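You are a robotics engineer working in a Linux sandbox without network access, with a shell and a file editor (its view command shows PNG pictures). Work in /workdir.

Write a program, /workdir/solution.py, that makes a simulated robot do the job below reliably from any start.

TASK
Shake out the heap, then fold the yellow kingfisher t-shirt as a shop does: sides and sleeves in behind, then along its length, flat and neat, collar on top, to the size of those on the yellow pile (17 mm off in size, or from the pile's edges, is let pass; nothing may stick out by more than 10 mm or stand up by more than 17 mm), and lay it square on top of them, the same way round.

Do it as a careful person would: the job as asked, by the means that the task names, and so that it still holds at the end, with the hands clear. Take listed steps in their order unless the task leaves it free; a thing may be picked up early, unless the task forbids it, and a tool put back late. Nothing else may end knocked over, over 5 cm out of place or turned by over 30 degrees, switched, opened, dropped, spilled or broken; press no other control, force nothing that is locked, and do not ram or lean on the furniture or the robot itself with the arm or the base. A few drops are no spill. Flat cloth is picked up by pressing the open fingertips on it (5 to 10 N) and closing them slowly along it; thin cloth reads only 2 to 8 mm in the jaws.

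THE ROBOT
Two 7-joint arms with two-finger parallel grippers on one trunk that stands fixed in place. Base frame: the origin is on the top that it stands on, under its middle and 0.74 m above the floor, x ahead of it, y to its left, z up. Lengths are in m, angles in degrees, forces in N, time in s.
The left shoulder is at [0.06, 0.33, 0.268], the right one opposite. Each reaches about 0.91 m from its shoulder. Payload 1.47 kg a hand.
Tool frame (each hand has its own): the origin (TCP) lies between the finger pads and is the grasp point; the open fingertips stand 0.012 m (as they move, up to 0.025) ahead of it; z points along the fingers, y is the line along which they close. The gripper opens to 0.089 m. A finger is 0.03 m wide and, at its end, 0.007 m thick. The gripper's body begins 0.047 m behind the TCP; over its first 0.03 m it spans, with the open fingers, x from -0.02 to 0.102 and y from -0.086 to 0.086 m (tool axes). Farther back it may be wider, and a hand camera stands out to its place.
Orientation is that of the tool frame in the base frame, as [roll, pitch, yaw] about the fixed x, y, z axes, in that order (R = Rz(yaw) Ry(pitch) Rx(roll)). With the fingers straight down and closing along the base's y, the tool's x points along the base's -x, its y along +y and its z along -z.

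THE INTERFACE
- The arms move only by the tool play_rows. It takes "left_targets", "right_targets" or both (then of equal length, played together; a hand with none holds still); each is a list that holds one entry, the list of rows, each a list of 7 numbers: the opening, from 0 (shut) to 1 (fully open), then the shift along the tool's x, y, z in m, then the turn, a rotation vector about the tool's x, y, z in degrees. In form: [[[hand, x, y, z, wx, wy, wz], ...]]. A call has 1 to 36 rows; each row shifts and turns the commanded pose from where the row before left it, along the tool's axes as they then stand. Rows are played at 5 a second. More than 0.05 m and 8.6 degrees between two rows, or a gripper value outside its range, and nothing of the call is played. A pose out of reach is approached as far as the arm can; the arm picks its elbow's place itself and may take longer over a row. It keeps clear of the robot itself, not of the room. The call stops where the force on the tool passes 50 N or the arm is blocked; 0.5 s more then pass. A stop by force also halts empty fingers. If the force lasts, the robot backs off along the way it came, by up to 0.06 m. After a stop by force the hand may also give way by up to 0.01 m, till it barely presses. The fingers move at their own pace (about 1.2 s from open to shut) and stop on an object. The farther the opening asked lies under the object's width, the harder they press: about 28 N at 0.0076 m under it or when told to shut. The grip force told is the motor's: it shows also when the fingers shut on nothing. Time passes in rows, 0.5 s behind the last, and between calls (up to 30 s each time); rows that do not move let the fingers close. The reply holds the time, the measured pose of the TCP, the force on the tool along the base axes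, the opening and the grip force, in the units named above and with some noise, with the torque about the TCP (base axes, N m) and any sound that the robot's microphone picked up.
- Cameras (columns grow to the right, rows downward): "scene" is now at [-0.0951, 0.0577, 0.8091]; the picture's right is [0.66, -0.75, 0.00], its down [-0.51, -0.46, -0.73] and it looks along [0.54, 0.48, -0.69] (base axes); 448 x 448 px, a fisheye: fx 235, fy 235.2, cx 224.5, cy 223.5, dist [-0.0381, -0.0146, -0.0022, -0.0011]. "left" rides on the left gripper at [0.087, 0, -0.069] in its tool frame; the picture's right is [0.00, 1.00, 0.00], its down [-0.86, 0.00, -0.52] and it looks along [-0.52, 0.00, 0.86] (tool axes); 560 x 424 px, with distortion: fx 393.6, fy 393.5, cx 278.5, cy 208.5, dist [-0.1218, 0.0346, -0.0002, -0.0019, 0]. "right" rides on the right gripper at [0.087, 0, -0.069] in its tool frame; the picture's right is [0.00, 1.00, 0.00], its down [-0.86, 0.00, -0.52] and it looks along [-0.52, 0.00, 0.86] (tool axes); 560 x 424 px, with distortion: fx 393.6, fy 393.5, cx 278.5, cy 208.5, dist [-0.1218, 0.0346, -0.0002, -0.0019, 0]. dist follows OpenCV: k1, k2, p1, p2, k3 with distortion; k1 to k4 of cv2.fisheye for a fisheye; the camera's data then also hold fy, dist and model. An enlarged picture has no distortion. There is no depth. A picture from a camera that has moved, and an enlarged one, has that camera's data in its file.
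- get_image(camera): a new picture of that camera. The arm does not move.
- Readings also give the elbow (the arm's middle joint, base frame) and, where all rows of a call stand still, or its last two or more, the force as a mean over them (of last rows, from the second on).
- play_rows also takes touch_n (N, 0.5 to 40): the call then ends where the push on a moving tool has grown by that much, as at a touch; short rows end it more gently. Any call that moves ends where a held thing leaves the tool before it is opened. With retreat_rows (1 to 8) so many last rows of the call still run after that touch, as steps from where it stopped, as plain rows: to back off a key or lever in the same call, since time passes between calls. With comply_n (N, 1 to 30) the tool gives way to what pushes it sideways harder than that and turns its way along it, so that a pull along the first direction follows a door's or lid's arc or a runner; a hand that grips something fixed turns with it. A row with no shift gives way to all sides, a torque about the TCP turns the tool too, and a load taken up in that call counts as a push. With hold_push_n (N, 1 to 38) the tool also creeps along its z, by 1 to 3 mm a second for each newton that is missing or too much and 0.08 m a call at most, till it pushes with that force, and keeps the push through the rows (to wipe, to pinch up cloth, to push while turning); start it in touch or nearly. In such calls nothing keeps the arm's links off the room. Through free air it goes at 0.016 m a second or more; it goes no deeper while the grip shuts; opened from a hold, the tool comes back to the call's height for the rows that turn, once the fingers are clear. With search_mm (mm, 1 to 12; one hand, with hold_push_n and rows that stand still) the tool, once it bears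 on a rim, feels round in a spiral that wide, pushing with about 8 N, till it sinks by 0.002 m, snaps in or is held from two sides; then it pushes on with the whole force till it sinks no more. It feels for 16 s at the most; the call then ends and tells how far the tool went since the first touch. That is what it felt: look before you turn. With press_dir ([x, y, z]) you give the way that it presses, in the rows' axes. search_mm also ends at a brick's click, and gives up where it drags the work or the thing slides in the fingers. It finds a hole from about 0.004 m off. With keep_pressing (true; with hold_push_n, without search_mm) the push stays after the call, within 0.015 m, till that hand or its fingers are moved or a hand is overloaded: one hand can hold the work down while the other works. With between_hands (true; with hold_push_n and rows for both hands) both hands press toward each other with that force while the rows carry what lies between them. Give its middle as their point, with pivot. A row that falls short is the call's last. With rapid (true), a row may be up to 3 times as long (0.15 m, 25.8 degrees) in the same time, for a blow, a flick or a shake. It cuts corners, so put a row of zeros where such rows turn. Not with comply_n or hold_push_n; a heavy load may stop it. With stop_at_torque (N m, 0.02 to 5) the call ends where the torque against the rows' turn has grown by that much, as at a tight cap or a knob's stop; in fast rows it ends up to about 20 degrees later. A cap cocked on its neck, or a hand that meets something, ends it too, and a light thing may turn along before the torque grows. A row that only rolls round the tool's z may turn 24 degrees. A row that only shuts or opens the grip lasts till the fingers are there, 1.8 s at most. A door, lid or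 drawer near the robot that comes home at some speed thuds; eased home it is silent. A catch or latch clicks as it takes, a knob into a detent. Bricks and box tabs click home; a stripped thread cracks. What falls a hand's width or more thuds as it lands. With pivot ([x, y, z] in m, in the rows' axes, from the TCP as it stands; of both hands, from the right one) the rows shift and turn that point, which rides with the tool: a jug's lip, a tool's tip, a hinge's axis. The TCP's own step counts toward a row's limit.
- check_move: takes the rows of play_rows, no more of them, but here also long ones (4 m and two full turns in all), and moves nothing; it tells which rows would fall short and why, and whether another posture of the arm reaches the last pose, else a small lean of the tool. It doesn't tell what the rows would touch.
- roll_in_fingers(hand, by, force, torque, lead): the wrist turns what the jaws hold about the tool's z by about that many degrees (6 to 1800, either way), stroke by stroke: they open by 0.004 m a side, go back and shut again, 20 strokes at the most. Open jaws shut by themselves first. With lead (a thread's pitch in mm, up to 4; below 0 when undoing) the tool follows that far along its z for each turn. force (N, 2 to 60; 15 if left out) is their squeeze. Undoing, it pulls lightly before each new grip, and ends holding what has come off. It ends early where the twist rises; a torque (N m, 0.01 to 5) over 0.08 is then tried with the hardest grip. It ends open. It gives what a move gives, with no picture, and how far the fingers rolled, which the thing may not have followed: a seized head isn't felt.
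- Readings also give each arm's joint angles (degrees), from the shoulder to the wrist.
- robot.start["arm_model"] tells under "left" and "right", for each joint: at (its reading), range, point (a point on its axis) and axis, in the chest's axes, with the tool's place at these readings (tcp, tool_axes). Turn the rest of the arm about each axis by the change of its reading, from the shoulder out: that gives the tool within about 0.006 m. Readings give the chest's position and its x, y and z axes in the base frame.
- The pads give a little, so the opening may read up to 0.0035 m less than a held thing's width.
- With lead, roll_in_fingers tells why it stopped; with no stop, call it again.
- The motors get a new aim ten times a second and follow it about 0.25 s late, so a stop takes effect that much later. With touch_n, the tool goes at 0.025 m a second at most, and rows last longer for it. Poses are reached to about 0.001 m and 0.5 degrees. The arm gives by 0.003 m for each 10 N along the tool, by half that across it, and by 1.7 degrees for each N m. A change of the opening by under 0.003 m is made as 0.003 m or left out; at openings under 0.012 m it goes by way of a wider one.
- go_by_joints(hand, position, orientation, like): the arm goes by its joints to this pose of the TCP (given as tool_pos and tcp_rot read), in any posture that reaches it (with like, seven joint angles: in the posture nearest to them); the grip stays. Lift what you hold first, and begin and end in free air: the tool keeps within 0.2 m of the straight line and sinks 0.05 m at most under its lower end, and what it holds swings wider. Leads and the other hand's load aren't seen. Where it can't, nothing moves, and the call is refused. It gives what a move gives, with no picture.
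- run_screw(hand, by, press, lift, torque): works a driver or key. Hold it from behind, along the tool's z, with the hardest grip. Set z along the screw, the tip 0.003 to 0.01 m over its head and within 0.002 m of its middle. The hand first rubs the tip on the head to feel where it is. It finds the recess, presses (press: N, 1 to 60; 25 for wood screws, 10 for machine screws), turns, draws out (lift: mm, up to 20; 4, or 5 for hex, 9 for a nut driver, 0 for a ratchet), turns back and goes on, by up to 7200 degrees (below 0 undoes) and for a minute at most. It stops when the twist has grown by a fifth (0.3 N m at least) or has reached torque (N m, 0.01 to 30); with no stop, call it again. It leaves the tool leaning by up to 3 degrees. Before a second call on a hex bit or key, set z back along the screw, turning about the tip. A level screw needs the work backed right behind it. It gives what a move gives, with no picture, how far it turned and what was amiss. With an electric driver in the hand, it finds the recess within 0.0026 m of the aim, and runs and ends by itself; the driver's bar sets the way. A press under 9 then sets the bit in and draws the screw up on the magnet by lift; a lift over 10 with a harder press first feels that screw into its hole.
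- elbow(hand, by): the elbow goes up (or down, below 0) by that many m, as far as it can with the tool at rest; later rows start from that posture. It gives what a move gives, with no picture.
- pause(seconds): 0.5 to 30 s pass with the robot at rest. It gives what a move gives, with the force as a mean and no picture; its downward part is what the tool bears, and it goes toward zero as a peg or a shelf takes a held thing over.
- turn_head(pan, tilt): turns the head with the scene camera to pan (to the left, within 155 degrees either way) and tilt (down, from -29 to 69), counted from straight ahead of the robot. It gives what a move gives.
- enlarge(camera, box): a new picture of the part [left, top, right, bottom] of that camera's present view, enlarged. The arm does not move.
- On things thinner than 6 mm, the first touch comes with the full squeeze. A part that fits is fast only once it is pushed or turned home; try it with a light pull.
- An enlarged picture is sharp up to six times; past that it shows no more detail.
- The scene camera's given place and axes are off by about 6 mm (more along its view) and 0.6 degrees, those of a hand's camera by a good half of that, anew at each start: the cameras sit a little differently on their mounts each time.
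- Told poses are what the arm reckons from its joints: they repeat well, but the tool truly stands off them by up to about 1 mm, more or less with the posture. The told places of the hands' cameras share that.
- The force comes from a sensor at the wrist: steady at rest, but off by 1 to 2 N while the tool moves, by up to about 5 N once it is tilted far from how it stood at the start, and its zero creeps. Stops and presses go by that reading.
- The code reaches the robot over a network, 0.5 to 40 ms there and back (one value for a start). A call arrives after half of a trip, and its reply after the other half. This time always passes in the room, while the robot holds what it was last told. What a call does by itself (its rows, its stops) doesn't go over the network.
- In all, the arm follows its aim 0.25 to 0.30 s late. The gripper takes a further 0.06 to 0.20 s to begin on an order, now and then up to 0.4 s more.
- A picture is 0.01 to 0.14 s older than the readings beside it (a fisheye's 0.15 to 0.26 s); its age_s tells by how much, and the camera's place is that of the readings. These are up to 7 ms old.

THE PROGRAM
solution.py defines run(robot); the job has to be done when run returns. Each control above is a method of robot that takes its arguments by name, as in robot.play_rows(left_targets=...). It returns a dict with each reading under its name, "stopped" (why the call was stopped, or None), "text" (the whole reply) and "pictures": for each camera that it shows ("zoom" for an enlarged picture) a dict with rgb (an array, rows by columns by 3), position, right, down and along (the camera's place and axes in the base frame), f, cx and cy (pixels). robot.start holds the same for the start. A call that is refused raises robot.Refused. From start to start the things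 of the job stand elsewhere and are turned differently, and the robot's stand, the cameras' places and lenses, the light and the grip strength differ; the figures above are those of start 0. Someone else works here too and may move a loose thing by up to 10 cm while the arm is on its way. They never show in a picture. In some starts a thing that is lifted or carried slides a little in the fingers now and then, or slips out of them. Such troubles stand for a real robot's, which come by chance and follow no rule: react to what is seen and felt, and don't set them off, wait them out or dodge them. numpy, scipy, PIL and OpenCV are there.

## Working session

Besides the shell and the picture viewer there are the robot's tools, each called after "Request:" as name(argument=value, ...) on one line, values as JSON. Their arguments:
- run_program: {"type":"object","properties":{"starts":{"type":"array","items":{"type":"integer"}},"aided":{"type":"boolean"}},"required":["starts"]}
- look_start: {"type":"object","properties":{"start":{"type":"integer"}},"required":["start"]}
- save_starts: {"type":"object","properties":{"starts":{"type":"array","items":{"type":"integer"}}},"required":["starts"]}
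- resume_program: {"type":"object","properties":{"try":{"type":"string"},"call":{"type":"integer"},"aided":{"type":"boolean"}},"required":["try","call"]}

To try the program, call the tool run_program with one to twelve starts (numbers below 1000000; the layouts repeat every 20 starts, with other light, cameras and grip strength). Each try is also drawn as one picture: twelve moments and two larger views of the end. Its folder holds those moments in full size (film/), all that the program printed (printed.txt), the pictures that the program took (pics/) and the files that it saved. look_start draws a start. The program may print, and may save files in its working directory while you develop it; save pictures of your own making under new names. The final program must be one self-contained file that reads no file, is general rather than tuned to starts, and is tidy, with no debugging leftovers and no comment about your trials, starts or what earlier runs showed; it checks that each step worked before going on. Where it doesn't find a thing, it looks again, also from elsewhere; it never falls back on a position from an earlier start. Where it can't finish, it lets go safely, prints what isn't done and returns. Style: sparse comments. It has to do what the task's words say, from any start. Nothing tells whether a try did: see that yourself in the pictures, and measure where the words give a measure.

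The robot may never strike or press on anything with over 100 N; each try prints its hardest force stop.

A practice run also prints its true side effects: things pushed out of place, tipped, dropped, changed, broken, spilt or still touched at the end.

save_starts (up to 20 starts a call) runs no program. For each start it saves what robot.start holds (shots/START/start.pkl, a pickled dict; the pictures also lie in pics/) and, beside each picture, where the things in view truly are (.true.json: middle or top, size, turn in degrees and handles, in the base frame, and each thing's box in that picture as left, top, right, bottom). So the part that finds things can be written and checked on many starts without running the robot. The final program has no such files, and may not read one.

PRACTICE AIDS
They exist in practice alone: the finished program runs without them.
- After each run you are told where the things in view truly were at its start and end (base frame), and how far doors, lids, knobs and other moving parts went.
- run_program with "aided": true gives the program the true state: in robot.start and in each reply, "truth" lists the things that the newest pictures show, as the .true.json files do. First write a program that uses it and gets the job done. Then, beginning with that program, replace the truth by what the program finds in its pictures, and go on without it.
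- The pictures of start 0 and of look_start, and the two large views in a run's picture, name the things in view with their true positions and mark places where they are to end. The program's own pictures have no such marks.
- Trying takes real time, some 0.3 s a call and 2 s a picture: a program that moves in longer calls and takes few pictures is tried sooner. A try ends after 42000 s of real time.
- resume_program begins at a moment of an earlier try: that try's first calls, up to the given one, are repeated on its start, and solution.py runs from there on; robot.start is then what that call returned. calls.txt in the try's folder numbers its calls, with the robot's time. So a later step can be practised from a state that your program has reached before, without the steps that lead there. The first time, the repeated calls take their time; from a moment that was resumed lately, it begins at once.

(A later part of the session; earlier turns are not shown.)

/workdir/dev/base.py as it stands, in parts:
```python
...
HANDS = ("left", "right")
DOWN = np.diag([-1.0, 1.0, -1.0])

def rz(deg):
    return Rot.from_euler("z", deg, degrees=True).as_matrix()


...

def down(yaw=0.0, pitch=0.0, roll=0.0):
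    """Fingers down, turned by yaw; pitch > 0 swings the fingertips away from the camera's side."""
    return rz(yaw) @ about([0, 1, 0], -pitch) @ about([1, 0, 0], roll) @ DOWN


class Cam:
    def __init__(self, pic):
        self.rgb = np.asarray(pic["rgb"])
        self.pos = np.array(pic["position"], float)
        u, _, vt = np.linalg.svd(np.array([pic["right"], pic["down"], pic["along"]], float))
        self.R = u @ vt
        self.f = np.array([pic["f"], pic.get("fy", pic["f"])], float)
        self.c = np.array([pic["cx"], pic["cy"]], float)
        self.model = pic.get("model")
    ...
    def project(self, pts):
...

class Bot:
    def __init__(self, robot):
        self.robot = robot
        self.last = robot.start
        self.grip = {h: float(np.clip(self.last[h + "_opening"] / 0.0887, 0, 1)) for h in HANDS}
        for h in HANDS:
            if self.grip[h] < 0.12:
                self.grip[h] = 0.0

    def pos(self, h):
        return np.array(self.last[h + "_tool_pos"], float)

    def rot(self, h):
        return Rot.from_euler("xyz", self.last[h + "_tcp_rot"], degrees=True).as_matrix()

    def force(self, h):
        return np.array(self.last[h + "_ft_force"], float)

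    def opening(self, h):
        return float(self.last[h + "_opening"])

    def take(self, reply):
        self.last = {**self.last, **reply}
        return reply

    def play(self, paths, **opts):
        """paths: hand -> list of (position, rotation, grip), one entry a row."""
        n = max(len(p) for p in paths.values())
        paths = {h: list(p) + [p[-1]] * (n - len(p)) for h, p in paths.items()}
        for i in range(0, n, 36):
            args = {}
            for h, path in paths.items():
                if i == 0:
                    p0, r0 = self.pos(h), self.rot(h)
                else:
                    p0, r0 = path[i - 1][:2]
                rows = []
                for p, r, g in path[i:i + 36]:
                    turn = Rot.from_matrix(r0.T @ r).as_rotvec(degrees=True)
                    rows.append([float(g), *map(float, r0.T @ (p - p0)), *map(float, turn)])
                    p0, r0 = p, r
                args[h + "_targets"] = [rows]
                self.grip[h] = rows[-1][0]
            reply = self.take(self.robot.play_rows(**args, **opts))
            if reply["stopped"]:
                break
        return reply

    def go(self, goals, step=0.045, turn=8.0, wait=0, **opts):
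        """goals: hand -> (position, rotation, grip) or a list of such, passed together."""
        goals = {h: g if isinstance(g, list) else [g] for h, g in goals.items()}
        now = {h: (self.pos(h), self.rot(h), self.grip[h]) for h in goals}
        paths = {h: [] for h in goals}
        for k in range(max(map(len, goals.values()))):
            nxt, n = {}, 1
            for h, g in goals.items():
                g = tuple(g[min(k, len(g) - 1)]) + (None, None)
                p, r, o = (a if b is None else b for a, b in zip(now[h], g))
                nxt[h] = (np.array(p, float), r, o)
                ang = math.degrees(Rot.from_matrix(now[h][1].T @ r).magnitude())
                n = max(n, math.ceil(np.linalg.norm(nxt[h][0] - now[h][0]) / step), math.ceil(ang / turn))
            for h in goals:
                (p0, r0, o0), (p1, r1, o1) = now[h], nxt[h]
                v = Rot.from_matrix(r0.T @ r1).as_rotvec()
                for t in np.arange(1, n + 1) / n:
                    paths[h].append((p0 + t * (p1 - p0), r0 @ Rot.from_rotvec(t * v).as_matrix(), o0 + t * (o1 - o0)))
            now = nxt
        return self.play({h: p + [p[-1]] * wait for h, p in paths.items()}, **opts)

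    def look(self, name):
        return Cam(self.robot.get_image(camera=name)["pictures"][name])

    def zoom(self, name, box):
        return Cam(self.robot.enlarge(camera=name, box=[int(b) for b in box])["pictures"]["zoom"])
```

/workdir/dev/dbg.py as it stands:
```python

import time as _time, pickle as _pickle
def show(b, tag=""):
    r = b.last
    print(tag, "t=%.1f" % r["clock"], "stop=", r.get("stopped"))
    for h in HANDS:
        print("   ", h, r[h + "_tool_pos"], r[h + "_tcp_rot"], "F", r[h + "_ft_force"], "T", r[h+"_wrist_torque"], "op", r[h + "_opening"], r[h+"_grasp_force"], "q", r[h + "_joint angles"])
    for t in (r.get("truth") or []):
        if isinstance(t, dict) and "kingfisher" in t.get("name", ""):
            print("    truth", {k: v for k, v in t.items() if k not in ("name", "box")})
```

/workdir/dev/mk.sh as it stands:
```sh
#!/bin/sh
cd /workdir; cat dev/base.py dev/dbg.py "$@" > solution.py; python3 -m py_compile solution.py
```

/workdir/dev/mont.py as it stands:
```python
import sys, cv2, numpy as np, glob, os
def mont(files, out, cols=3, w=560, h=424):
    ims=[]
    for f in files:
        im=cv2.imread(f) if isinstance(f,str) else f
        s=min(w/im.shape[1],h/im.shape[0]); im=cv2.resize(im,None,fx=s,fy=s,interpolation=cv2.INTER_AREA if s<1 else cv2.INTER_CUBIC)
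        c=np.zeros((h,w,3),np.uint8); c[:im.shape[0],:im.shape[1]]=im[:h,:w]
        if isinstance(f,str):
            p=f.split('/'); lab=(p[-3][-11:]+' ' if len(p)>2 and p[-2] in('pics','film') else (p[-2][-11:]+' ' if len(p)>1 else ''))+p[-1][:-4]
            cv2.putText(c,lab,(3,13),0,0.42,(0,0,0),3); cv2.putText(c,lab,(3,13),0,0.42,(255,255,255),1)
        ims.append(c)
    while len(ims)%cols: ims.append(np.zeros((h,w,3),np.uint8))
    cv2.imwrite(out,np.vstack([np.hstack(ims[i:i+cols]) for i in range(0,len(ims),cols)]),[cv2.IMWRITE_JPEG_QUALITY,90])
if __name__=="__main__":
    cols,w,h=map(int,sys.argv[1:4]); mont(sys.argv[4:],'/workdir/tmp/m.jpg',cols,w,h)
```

View /workdir/tmp/m.jpg

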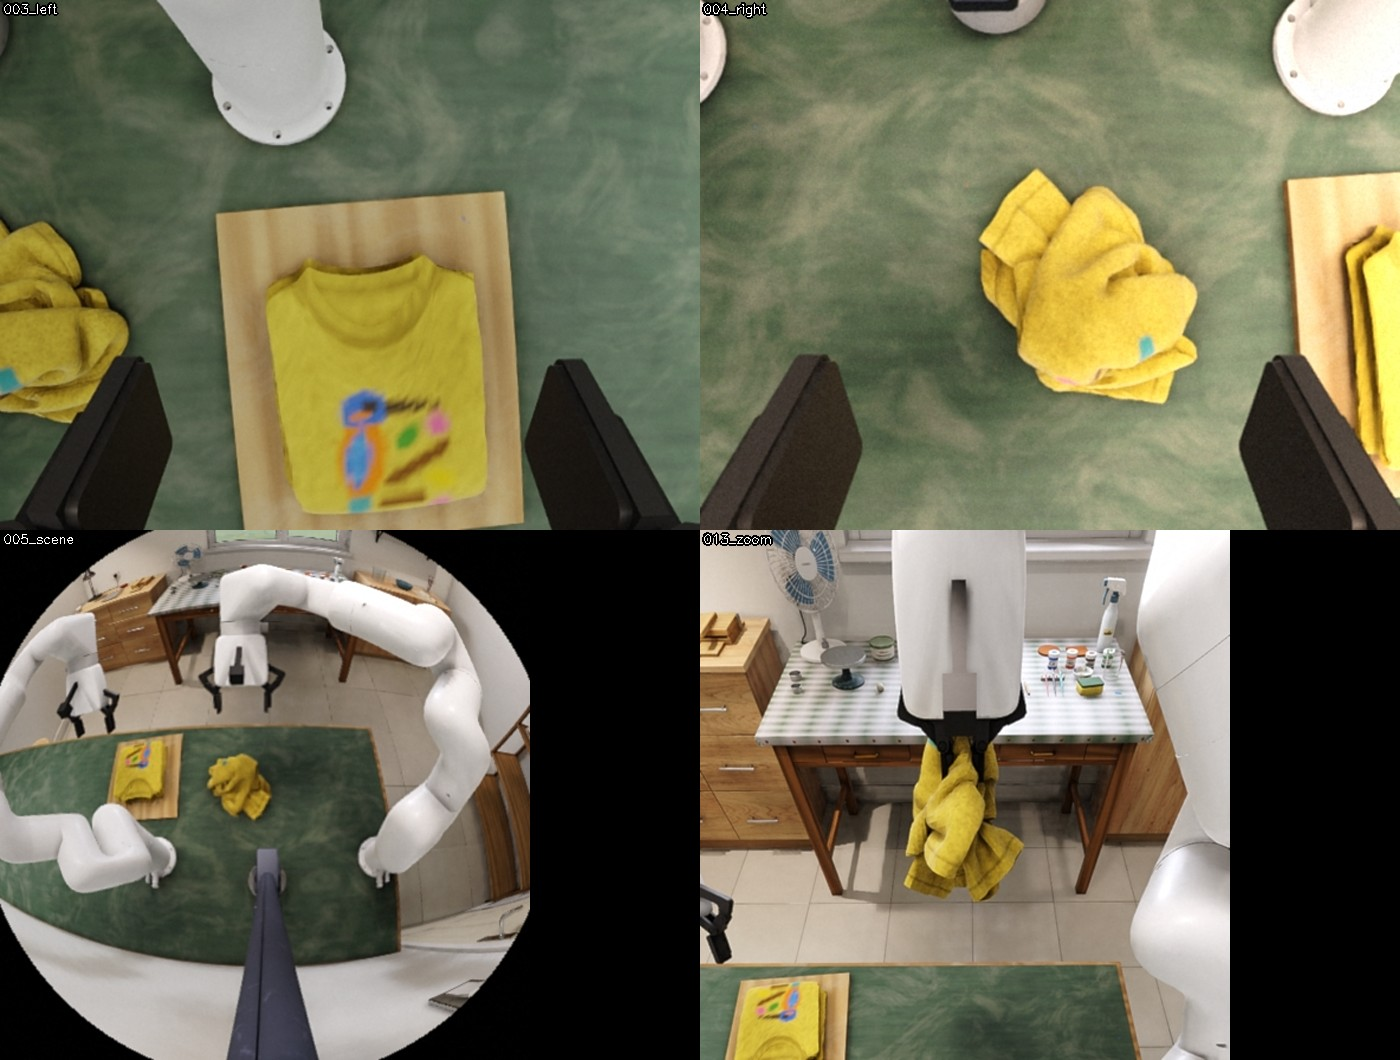

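```bash
cd /workdir; cat > dev/tools.py <<'EOF'
import sys, json, glob, os, pickle
sys.path.insert(0,'/workdir/dev')
from base import *
from mont import mont
def load(path):
    path=path[:-4] if path.endswith('.png') else path
    d=json.load(open(path+'.json')); d['rgb']=cv2.imread(path+'.png')[:,:,::-1].copy(); return Cam(d)
def ortho(cam,z=0.0,x=(0.0,0.6),y=(-0.45,0.6),res=0.001,grid=True):
    xs=np.arange(x[1],x[0],-res); ys=np.arange(y[1],y[0],-res)
    X,Y=np.meshgrid(xs,ys,indexing='ij'); uv=cam.project(np.stack([X,Y,np.full_like(X,z)],-1)).astype(np.float32)
    im=cv2.remap(cam.rgb[:,:,::-1].copy(),uv[...,0],uv[...,1],cv2.INTER_CUBIC)
    if grid:
        ov=im.copy()
        for gx in np.arange(np.ceil(x[0]*20)/20,x[1],0.05):
            r=int(round((x[1]-gx)/res)); cv2.line(ov,(0,r),(im.shape[1],r),(255,255,255),1); cv2.putText(im,'%.2f'%gx,(0,r-2),0,0.35,(255,255,255),1); cv2.putText(ov,'%.2f'%gx,(0,r-2),0,0.35,(255,255,255),1)
        for gy in np.arange(np.ceil(y[0]*20)/20,y[1],0.05):
            c=int(round((y[1]-gy)/res)); cv2.line(ov,(c,0),(c,im.shape[0]),(255,255,255),1); cv2.putText(im,'%.2f'%gy,(c+1,im.shape[0]-3),0,0.35,(255,255,255),1); cv2.putText(ov,'%.2f'%gy,(c+1,im.shape[0]-3),0,0.35,(255,255,255),1)
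        im=cv2.addWeighted(im,0.8,ov,0.2,0)
    return im
def dot(im,p,x=(0.0,0.6),y=(-0.45,0.6),res=0.001,col=(0,0,255),txt=None):
    c=(int(round((y[1]-p[1])/res)),int(round((x[1]-p[0])/res))); cv2.circle(im,c,3,col,-1)
    if txt: cv2.putText(im,txt,(c[0]+4,c[1]-4),0,0.45,col,1)
EOF
cat > dev/kin.py <<'EOF'
import pickle, numpy as np
from scipy.spatial.transform import Rotation as Rot
M=pickle.load(open('/workdir/shots/1/start.pkl','rb'))['arm_model']
def rod(a,t):
    K=np.array([[0,-a[2],a[1]],[a[2],0,-a[0]],[-a[1],a[0],0]]); return np.eye(3)+np.sin(t)*K+(1-np.cos(t))*K@K
def fk(h,q,full=False):
    m=M[h]; R=np.eye(3); t=np.zeros(3); P=[];A=[]
    for i in range(7):
        a=np.array(m['axis'][i]); a/=np.linalg.norm(a); p=np.array(m['point'][i])
        P.append(R@p+t+[0,0,0.268]);A.append(R@a)
        Ri=rod(a,np.radians(q[i]-m['at'][i])); t=R@(p-Ri@p)+t; R=R@Ri
    p=R@np.array(m['tcp'])+t+[0,0,0.268]; Rt=R@np.array(m['tool_axes']).T
    return (p,Rt,np.array(P),np.array(A)) if full else (p,Rt)
def ik(h,p,R,q0,n=100,ref=None):
    q=np.array(q0,float); lim=np.array(M[h]['range'])
    for _ in range(n):
        pc,Rc,P,A=fk(h,q,True); e=np.r_[p-pc,0.3*Rot.from_matrix(R@Rc.T).as_rotvec()]
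        if np.linalg.norm(e)<2e-4 and (ref is None or _>30): break
        J=np.vstack([np.cross(A,pc-P).T,0.3*A.T]); Ji=J.T@np.linalg.inv(J@J.T+1e-4*np.eye(6)); dq=Ji@e
        if ref is not None and _<30: dq+= (np.eye(7)-Ji@J)@(np.radians(np.array(ref)-q)*np.array([0,0,.3,0,0,0,0]))
        dq*=min(1,0.3/np.abs(dq).max()); q=np.clip(q+np.degrees(dq),lim[:,0],lim[:,1])
    return q,np.linalg.norm(e)
EOF
python3 - <<'EOF'
import sys; sys.path.insert(0,'/workdir/dev')
from tools import *; from kin import *
c=load('runs/003_start1/pics/012_scene.png'); a=ortho(c,x=(-0.3,0.65),y=(-0.5,1.2),res=0.0018)
c=load('runs/003_start1/pics/004_right.png'); kw=dict(x=(0.15,0.45),y=(-0.06,0.24),res=0.0006); b=ortho(c,**kw)
for p,t in zip([[0.295, 0.166], [0.304, 0.094], [0.201, 0.038], [0.376, 0.142],[0.277,0.003]],['h0','h1','s2','s3','n']): dot(b,p,txt=t,**kw)
mont([a,b],'tmp/m.jpg',2,950,530)
for h in ('left','right'):
    p,R,P,A=fk(h,np.zeros(7),True); print(h,p.round(3),R.round(2),P.round(3),A.round(2),sep='\n')
EOF
```

```text
left
[-0.041  0.33   1.15 ]
[[-1. -0.  0.]
 [ 0. -1.  0.]
 [ 0.  0.  1.]]
[[ 0.06   0.33   0.268]
 [ 0.06   0.33   0.268]
 [ 0.06   0.33   0.561]
 [ 0.113  0.33   0.561]
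 [ 0.035  0.33   0.904]
 [ 0.035  0.33   0.904]
 [-0.041  0.33   1.001]]
[[ 0.  0. -1.]
 [ 0.  1.  0.]
 [-0.  0. -1.]
 [ 0.  1. -0.]
 [-0. -0. -1.]
 [ 0.  1. -0.]
 [-0. -0. -1.]]
right
[-0.041 -0.33   1.15 ]
[[-1. -0.  0.]
 [ 0. -1. -0.]
 [ 0. -0.  1.]]
[[ 0.06  -0.33   0.268]
 [ 0.06  -0.33   0.268]
 [ 0.06  -0.33   0.561]
 [ 0.113 -0.33   0.561]
 [ 0.035 -0.33   0.904]
 [ 0.035 -0.33   0.904]
 [-0.041 -0.33   1.001]]
[[ 0.  0.  1.]
 [-0.  1.  0.]
 [ 0. -0.  1.]
 [ 0.  1.  0.]
 [ 0.  0.  1.]
 [-0.  1.  0.]
 [ 0. -0.  1.]]
```

View /workdir/tmp/m.jpg

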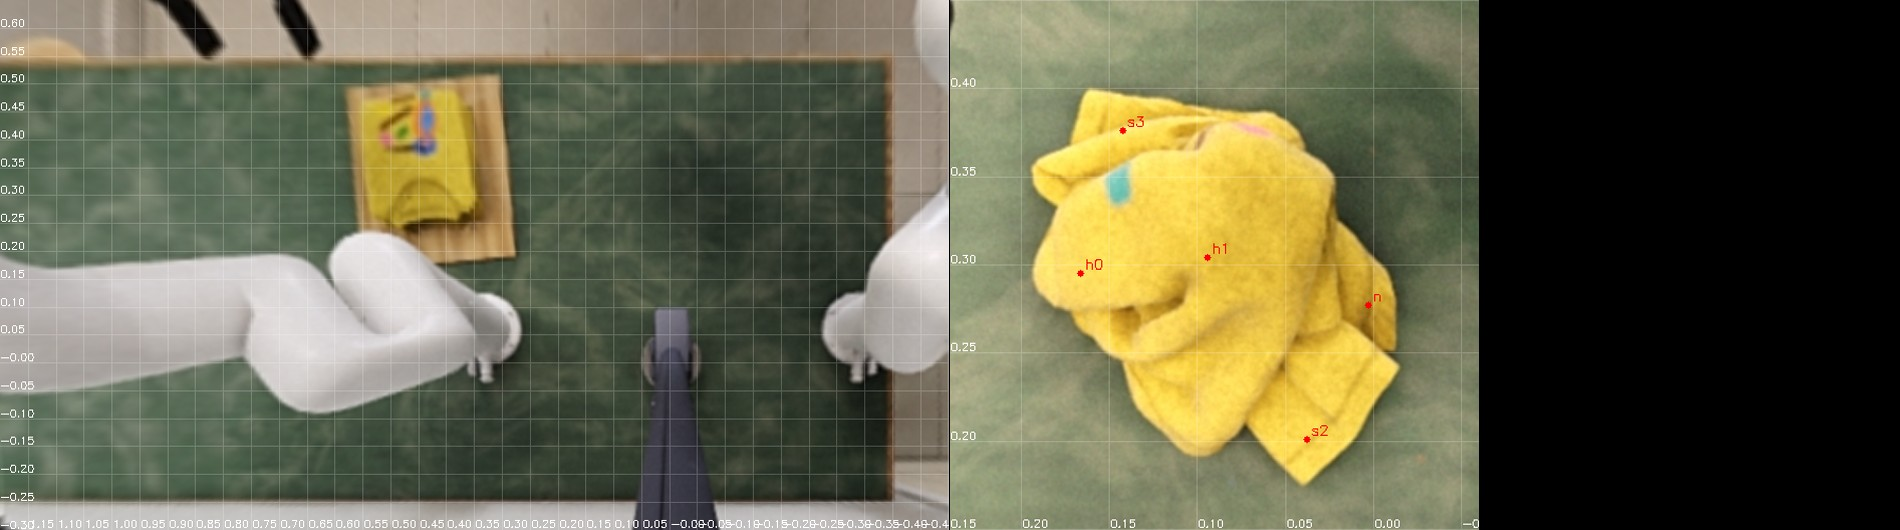

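```bash
cd /workdir; python3 - <<'EOF'
import re
s=open('dev/base.py').read()
i=s.index('def down('); j=s.index('class Cam:')
s=s[:i]+'''def frame(yaw, lean_x=0.0, lean_y=0.0):
    """Tool axes: fingers down and turned by yaw, then swung toward +x and +y by the leans."""
    return Rot.from_rotvec([lean_y, -lean_x, 0], degrees=True).as_matrix() @ rz(yaw) @ DOWN


def unit(deg):
    return np.array([math.cos(math.radians(deg)), math.sin(math.radians(deg))])


def heading(v):
    return math.degrees(math.atan2(v[1], v[0]))


def nearest(angle, to, period=360.0):
    return angle + period * round((to - angle) / period)


'''+s[j:]
i=s.index('class Bot:')
s=s[:i]+'''class Bot:
    """A hand's pose is [x, y, z, yaw, lean_x, lean_y, grip]; its yaw runs on without wrapping."""

    def __init__(self, robot):
        self.robot = robot
        self.last = dict(robot.start)
        self.grip = {}
        for h in HANDS:
            g = self.opening(h) / 0.0887
            self.grip[h] = min(g, 1.0) if g > 0.2 else 0.0

    def pos(self, h):
        return np.array(self.last[h + "_tool_pos"], float)

    def rot(self, h):
        return Rot.from_euler("xyz", self.last[h + "_tcp_rot"], degrees=True).as_matrix()

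    def force(self, h):
        return np.array(self.last[h + "_ft_force"], float)

    def opening(self, h):
        return float(self.last[h + "_opening"])

    def pose(self, h):
        p, r = self.pos(h), self.rot(h)
        z = r[:, 2]
        lean = z[:2] / max(np.hypot(z[0], z[1]), 1e-9) * math.degrees(math.acos(np.clip(-z[2], -1, 1)))
        yaw = heading(-(frame(0, *lean) @ DOWN).T @ r[:, 0])
        mid = heading(p[:2] - SHOULDER[h]) + 180 + SIDE[h] * self.last[h + "_joint angles"][6]
        return np.array([*p, nearest(yaw, mid), *lean, self.grip[h]])

    def take(self, reply):
        self.last.update(reply)
        return reply

    def play(self, paths, **opts):
        """paths: hand -> poses, one a row."""
        n = max(map(len, paths.values()))
        paths = {h: [self.pose(h), *p] + [p[-1]] * (n - len(p)) for h, p in paths.items()}
        for i in range(0, n, 36):
            args = {}
            for h, path in paths.items():
                rows = []
                for a, b in zip(path[i:i + 36], path[i + 1:i + 37]):
                    r = frame(*a[3:6])
                    turn = Rot.from_matrix(r.T @ frame(*b[3:6])).as_rotvec(degrees=True)
                    rows.append([float(v) for v in (np.clip(b[6], 0, 1), *r.T @ (b[:3] - a[:3]), *turn)])
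                args[h + "_targets"] = [rows]
                self.grip[h] = rows[-1][0]
            reply = self.take(self.robot.play_rows(**args, **opts))
            if reply["stopped"]:
                break
        return reply

    def route(self, goals, step=0.048, turn=8.2, start=None):
        """Rows through the goals (hand -> pose or list of poses; nan keeps a value), the hands in step."""
        goals = {h: np.atleast_2d(np.array(g, float)) for h, g in goals.items()}
        now = start or {h: self.pose(h) for h in goals}
        paths = {h: [] for h in goals}
        for k in range(max(map(len, goals.values()))):
            nxt, n = {}, 1
            for h, g in goals.items():
                g = g[min(k, len(g) - 1)]
                nxt[h] = np.where(np.isnan(g), now[h], g)
                d = nxt[h] - now[h]
                swing = math.hypot(abs(d[3]) + 0.3 * np.hypot(d[4], d[5]) * (abs(d[3]) > 5), np.hypot(d[4], d[5]))
                n = max(n, math.ceil(np.linalg.norm(d[:3]) / step), math.ceil(swing / turn))
            for h in goals:
                paths[h] += [now[h] + (nxt[h] - now[h]) * t / n for t in range(1, n + 1)]
            now = nxt
        return paths

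    def go(self, goals, step=0.048, turn=8.2, wait=0, **opts):
        paths = self.route(goals, step, turn)
        return self.play({h: p + [p[-1]] * wait for h, p in paths.items()}, **opts)

    def look(self, name):
        return Cam(self.robot.get_image(camera=name)["pictures"][name])

    def zoom(self, name, box):
        return Cam(self.robot.enlarge(camera=name, box=[int(b) for b in box])["pictures"]["zoom"])


def P(xy=(np.nan, np.nan), z=np.nan, yaw=np.nan, lean=(np.nan, np.nan), grip=np.nan):
    return np.array([xy[0], xy[1], z, yaw, lean[0], lean[1], grip], float)
'''
s=s.replace('DOWN = np.diag','SIDE = {"left": 1, "right": -1}\nSHOULDER = {"left": np.array([0.06, 0.33]), "right": np.array([0.06, -0.33])}\nDOWN = np.diag')
s=s.replace('heading(-(frame(0, *lean) @ DOWN).T @ r[:, 0])','heading(-((frame(0, *lean) @ DOWN).T @ r[:, 0]))')
open('dev/base.py','w').write(s)
import pickle
tab={i:pickle.load(open(f'shots/{i}/start.pkl','rb'))['right_tool_pos'] for i in range(20)}
open('dev/dbg.py','w').write('''
import time as _time, pickle as _pickle
_T0 = _time.time()
_STARTS = %r
def which(robot):
    p = np.array(robot.start["right_tool_pos"])
    return min(_STARTS, key=lambda i: np.linalg.norm(p - _STARTS[i]))
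def truth(b):
    for t in (b.last.get("truth") or []):
        if "kingfisher" in t.get("name", ""):
            return t
def show(b, tag="", q=False):
    r = b.last
    print("##", tag, "t=%%.1f real=%%d" %% (r["clock"], _time.time() - _T0), "stop=%%s" %% r.get("stopped") if r.get("stopped") else "")
    for h in HANDS:
        p = b.pose(h)
        print("   ", h[0], r[h + "_tool_pos"], p[3:6].round().tolist(), "F", r[h + "_ft_force"], "op", r[h + "_opening"], r[h+"_grasp_force"], r[h + "_joint angles"] if q else "")
    t = truth(b)
    if t: print("    T", t.get("own_corners"), "neck", t.get("neck"), "open", t.get("lies_open"), "top", t.get("top_z"))
''' % tab)
EOF
python3 - <<'EOF'
import sys; sys.path.insert(0,'/workdir/dev')
from tools import *; from kin import *
for h,s in (('left',1),('right',-1)):
  for p,yaw in (([0.38,0.33*s,0.33],180),([0.42,0.42*s,0.3],180),([0.19,0.04,0.02],180),([0.12,0.0,0.02],180),([0.12,0.16*s,0.02],180),([0.15,0.2*s,0.02],180),([0.62,0.25*s,0.5],180),([0.5,0.25*s,0.5],180),([0.3,0.25*s,0.55],180)):
    q,e=ik(h,np.array(p),frame(yaw),[0,0,0,90,0,90,0],ref=[0]*7); print(h,p,q.round(),round(e,4))
EOF
```

```text
left [0.38, 0.33, 0.33] [ -0. -31.  -0. 129.   0.  82.  -0.] 0.0
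left [0.42, 0.42, 0.3] [-14. -21.  -0. 126.  -0.  75. -14.] 0.0
left [0.19, 0.04, 0.02] [ 65.  -0.   1. 160.   0.  20.  66.] 0.0
left [0.12, 0.0, 0.02] [ 78.   2.   2. 157.  -0.  21.  80.] 0.0
left [0.12, 0.16, 0.02] [ 68. -35.   7. 181.   8.  27.  66.] 0.074
left [0.15, 0.2, 0.02] [ 54. -63.  12. 181.  15.  49.  50.] 0.1535
left [0.62, 0.25, 0.5] [  8.  36.  -0.  21.   0. 121.   8.] 0.0347
left [0.5, 0.25, 0.5] [ 10.   5.   0.  65.  -0. 110.  10.] 0.0
left [0.3, 0.25, 0.55] [ 16. -25.   1.  85.   1. 121.  17.] 0.0
right [0.38, -0.33, 0.33] [  0. -31.   0. 129.  -0.  82.   0.] 0.0
right [0.42, -0.42, 0.3] [-14. -21.  -0. 126.  -0.  75. -14.] 0.0
right [0.19, 0.04, 0.02] [ 69.  10.   2. 145.  -1.  24.  71.] 0.0
right [0.12, 0.0, 0.02] [ 78.   2.   2. 157.  -0.  21.  80.] 0.0
right [0.12, -0.16, 0.02] [ 68. -35.   7. 181.   8.  27.  66.] 0.0738
right [0.15, -0.2, 0.02] [ 54. -63.  13. 181.  15.  49.  50.] 0.1529
right [0.62, -0.25, 0.5] [  8.  36.   1.  21.  -0. 121.   8.] 0.0347
right [0.5, -0.25, 0.5] [ 10.   5.   0.  65.  -0. 110.  10.] 0.0
right [0.3, -0.25, 0.55] [ 16. -25.   1.  85.   1. 121.  17.] 0.0
```

```bash
cd /workdir; python3 - <<'EOF'
import numpy as np
# planar reach: smallest |lean| that works for (r,z)
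L1=np.hypot(.293,.0525); L2=np.hypot(.3425,.0775)
def ok(r,z,lean,m=0.012):
    a=np.radians(lean); d=np.array([np.sin(a),-np.cos(a)]); n=np.array([np.cos(a),np.sin(a)])
    w=np.array([r,z-.268])-d*(.15+.097)-n*.076
    D=np.linalg.norm(w)
    return 0.205<D<L1+L2-m and w[0]>0.02
import sys; sys.path.insert(0,'dev')
from kin import *
p,R,P_,A=fk('right',[0,0,0,170,0,0,0],True); print(np.linalg.norm(P_[4]-P_[1]))
p,R,P_,A=fk('right',[0,0,0,160,0,0,0],True); print(np.linalg.norm(P_[4]-P_[1]))
rs=np.arange(.15,.86,.05)
print('z   ',' '.join('%5.2f'%r for r in rs))
for z in [0.02,.07,.1,.2,.3,.4,.5,.55,.6,.65,.7,.75]:
    row=[]
    for r in rs:
        c=[l for l in sorted(range(-60,121),key=abs) if ok(r,z,l)]
        row.append('%5d'%c[0] if c else '    -')
    print('%.2f'%z,' '.join(row))
EOF
cat > dev/e2.py <<'EOF'

def home(b):
    for h in HANDS:
        s = SIDE[h]
        b.take(b.robot.go_by_joints(hand=h, position=[0.42, 0.42 * s, 0.3], orientation=[180, 0, 0], like=[-14, -21, 0, 126, 0, 75, -14]))

def run(robot):
    b = Bot(robot); k = which(robot)
    robot.turn_head(pan=0, tilt=62)
    home(b); show(b, "home", True)
    b.zoom("scene", [104, 84, 344, 324])
    near = np.array([0.203, 0.032]) if k in (1, 4) else np.array([0.193, 0.028])
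    far = np.array([0.386, 0.150]) if k in (1, 4) else np.array([0.377, 0.148])
    g = 0.35
    yr, yl = {1: (135, 225), 4: (135, 225), 0: (135, 225), 2: (135,225)}[k]
    b.go({"right": P(near, 0.14, yr, grip=g), "left": P(far, 0.2, yl, grip=g)}); show(b, "above", True)
    b.go({"right": P(near, 0.04), "left": P(far, 0.04)}); show(b, "low")
    b.look("left"); b.look("right")
    if k in (1, 0):
        for h in HANDS:
            b.go({h: P(z=0.015)}, touch_n=4); show(b, "touch " + h)
        b.go({h: P() for h in HANDS}, wait=1); show(b, "still")
        b.play({h: [b.pose(h) * [1,1,1,1,1,1,0] + [0,0,0,0,0,0,x] for x in np.r_[np.linspace(g, 0, 6), 0]] for h in HANDS}, hold_push_n=7); show(b, "shut")
    else:
        b.go({h: P(z=0.0245) for h in HANDS}, step=0.008); show(b, "pressed")
        b.play({h: [b.pose(h) * [1,1,1,1,1,1,0] + [0,0,0,0,0,0,x] for x in np.r_[np.linspace(g, 0, 6), 0]] for h in HANDS}); show(b, "shut")
    b.look("left"); b.look("right")
    b.go({"right": [P(z=0.12), P([0.42, -0.20], 0.5, 90)], "left": [P(z=0.12), P([0.42, 0.20], 0.5, 270)]}); show(b, "lifted", True)
    b.zoom("scene", [104, 24, 344, 264])
    for y in (0.225, 0.24, 0.25, 0.26, 0.27, 0.28):
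        b.go({h: P([0.42, y * SIDE[h]]) for h in HANDS}); show(b, "stretch")
        if b.force("right")[1] - b.force("left")[1] > 3: break
    b.zoom("scene", [104, 24, 344, 264]); b.look("left")
    y = b.pos("left")[1] - 0.005
    if k in (1, 2):
        b.go({h: [P([0.66, y * SIDE[h]], 0.36, lean=(20, 0)), P([0.66, y * SIDE[h] - 0.03], 0.12), P([0.50, y * SIDE[h] - 0.05], 0.09, lean=(0, 0))] for h in HANDS}); show(b, "edge")
        b.zoom("scene", [104, 84, 344, 324])
        b.go({"left": P([0.2, y - 0.05], 0.06, lean=(0, 20)), "right": P([0.2, -y - 0.05], 0.06, lean=(-20, 0))}); show(b, "dragged", True)
    else:
        rows = {h: [P([0.42, y * SIDE[h]], z) for z in (0.38, 0.5, 0.5, 0.38, 0.5, 0.5)] for h in HANDS}
        b.go(rows, step=0.13, rapid=True); show(b, "shaken")
        b.zoom("scene", [104, 24, 344, 264])
        b.go({h: [P([0.25, y * SIDE[h] - 0.04], 0.5), P([0.25, y * SIDE[h] - 0.04], 0.36), P([0.52, y * SIDE[h] - 0.04], 0.04)] for h in HANDS}); show(b, "laid", True)
    b.zoom("scene", [104, 84, 344, 324])
    b.go({h: P(grip=0.4) for h in HANDS}, wait=2)
    b.go({h: [P(z=0.15), P([0.42, 0.45 * SIDE[h]], 0.3, lean=(0, 0))] for h in HANDS}); show(b, "off")
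    b.zoom("scene", [104, 84, 344, 324])
EOF
dev/mk.sh dev/e2.py
```

```text
0.19081545377840017
0.24249750670842424
z     0.15  0.20  0.25  0.30  0.35  0.40  0.45  0.50  0.55  0.60  0.65  0.70  0.75  0.80  0.85
0.02   -30   -19    -8     0     0     0     0     0     0     0     0     0     9    23    44
0.07   -28   -17    -6     0     0     0     0     0     0     0     0     0    10    23    40
0.10   -25   -14    -4     0     0     0     0     0     0     0     0     0    10    23    39
0.20    -4     0     0     0     0     0     0     0     0     0     0     3    14    26    41
0.30     0     0     0     0     0     0     0     0     0     0     1    11    21    33    47
0.40     0     0     0     0     0     0     0     0     0     3    12    21    31    42    57
0.50     0     0     0     0     0     0     0     1    10    18    26    34    44    55    73
0.55     0     0     0     0     0     0     4    11    18    26    33    42    51    63     -
0.60     0     0     0     0     2     8    15    21    27    34    41    50    59    73     -
0.65     0     2     7    11    16    20    26    31    37    43    50    58    69    86     -
0.70     -    21    23    25    28    32    36    41    46    52    59    68    80     -     -
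0.75     -   119    37    38    40    43    47    51    56    62    69    79    98     -     -
```

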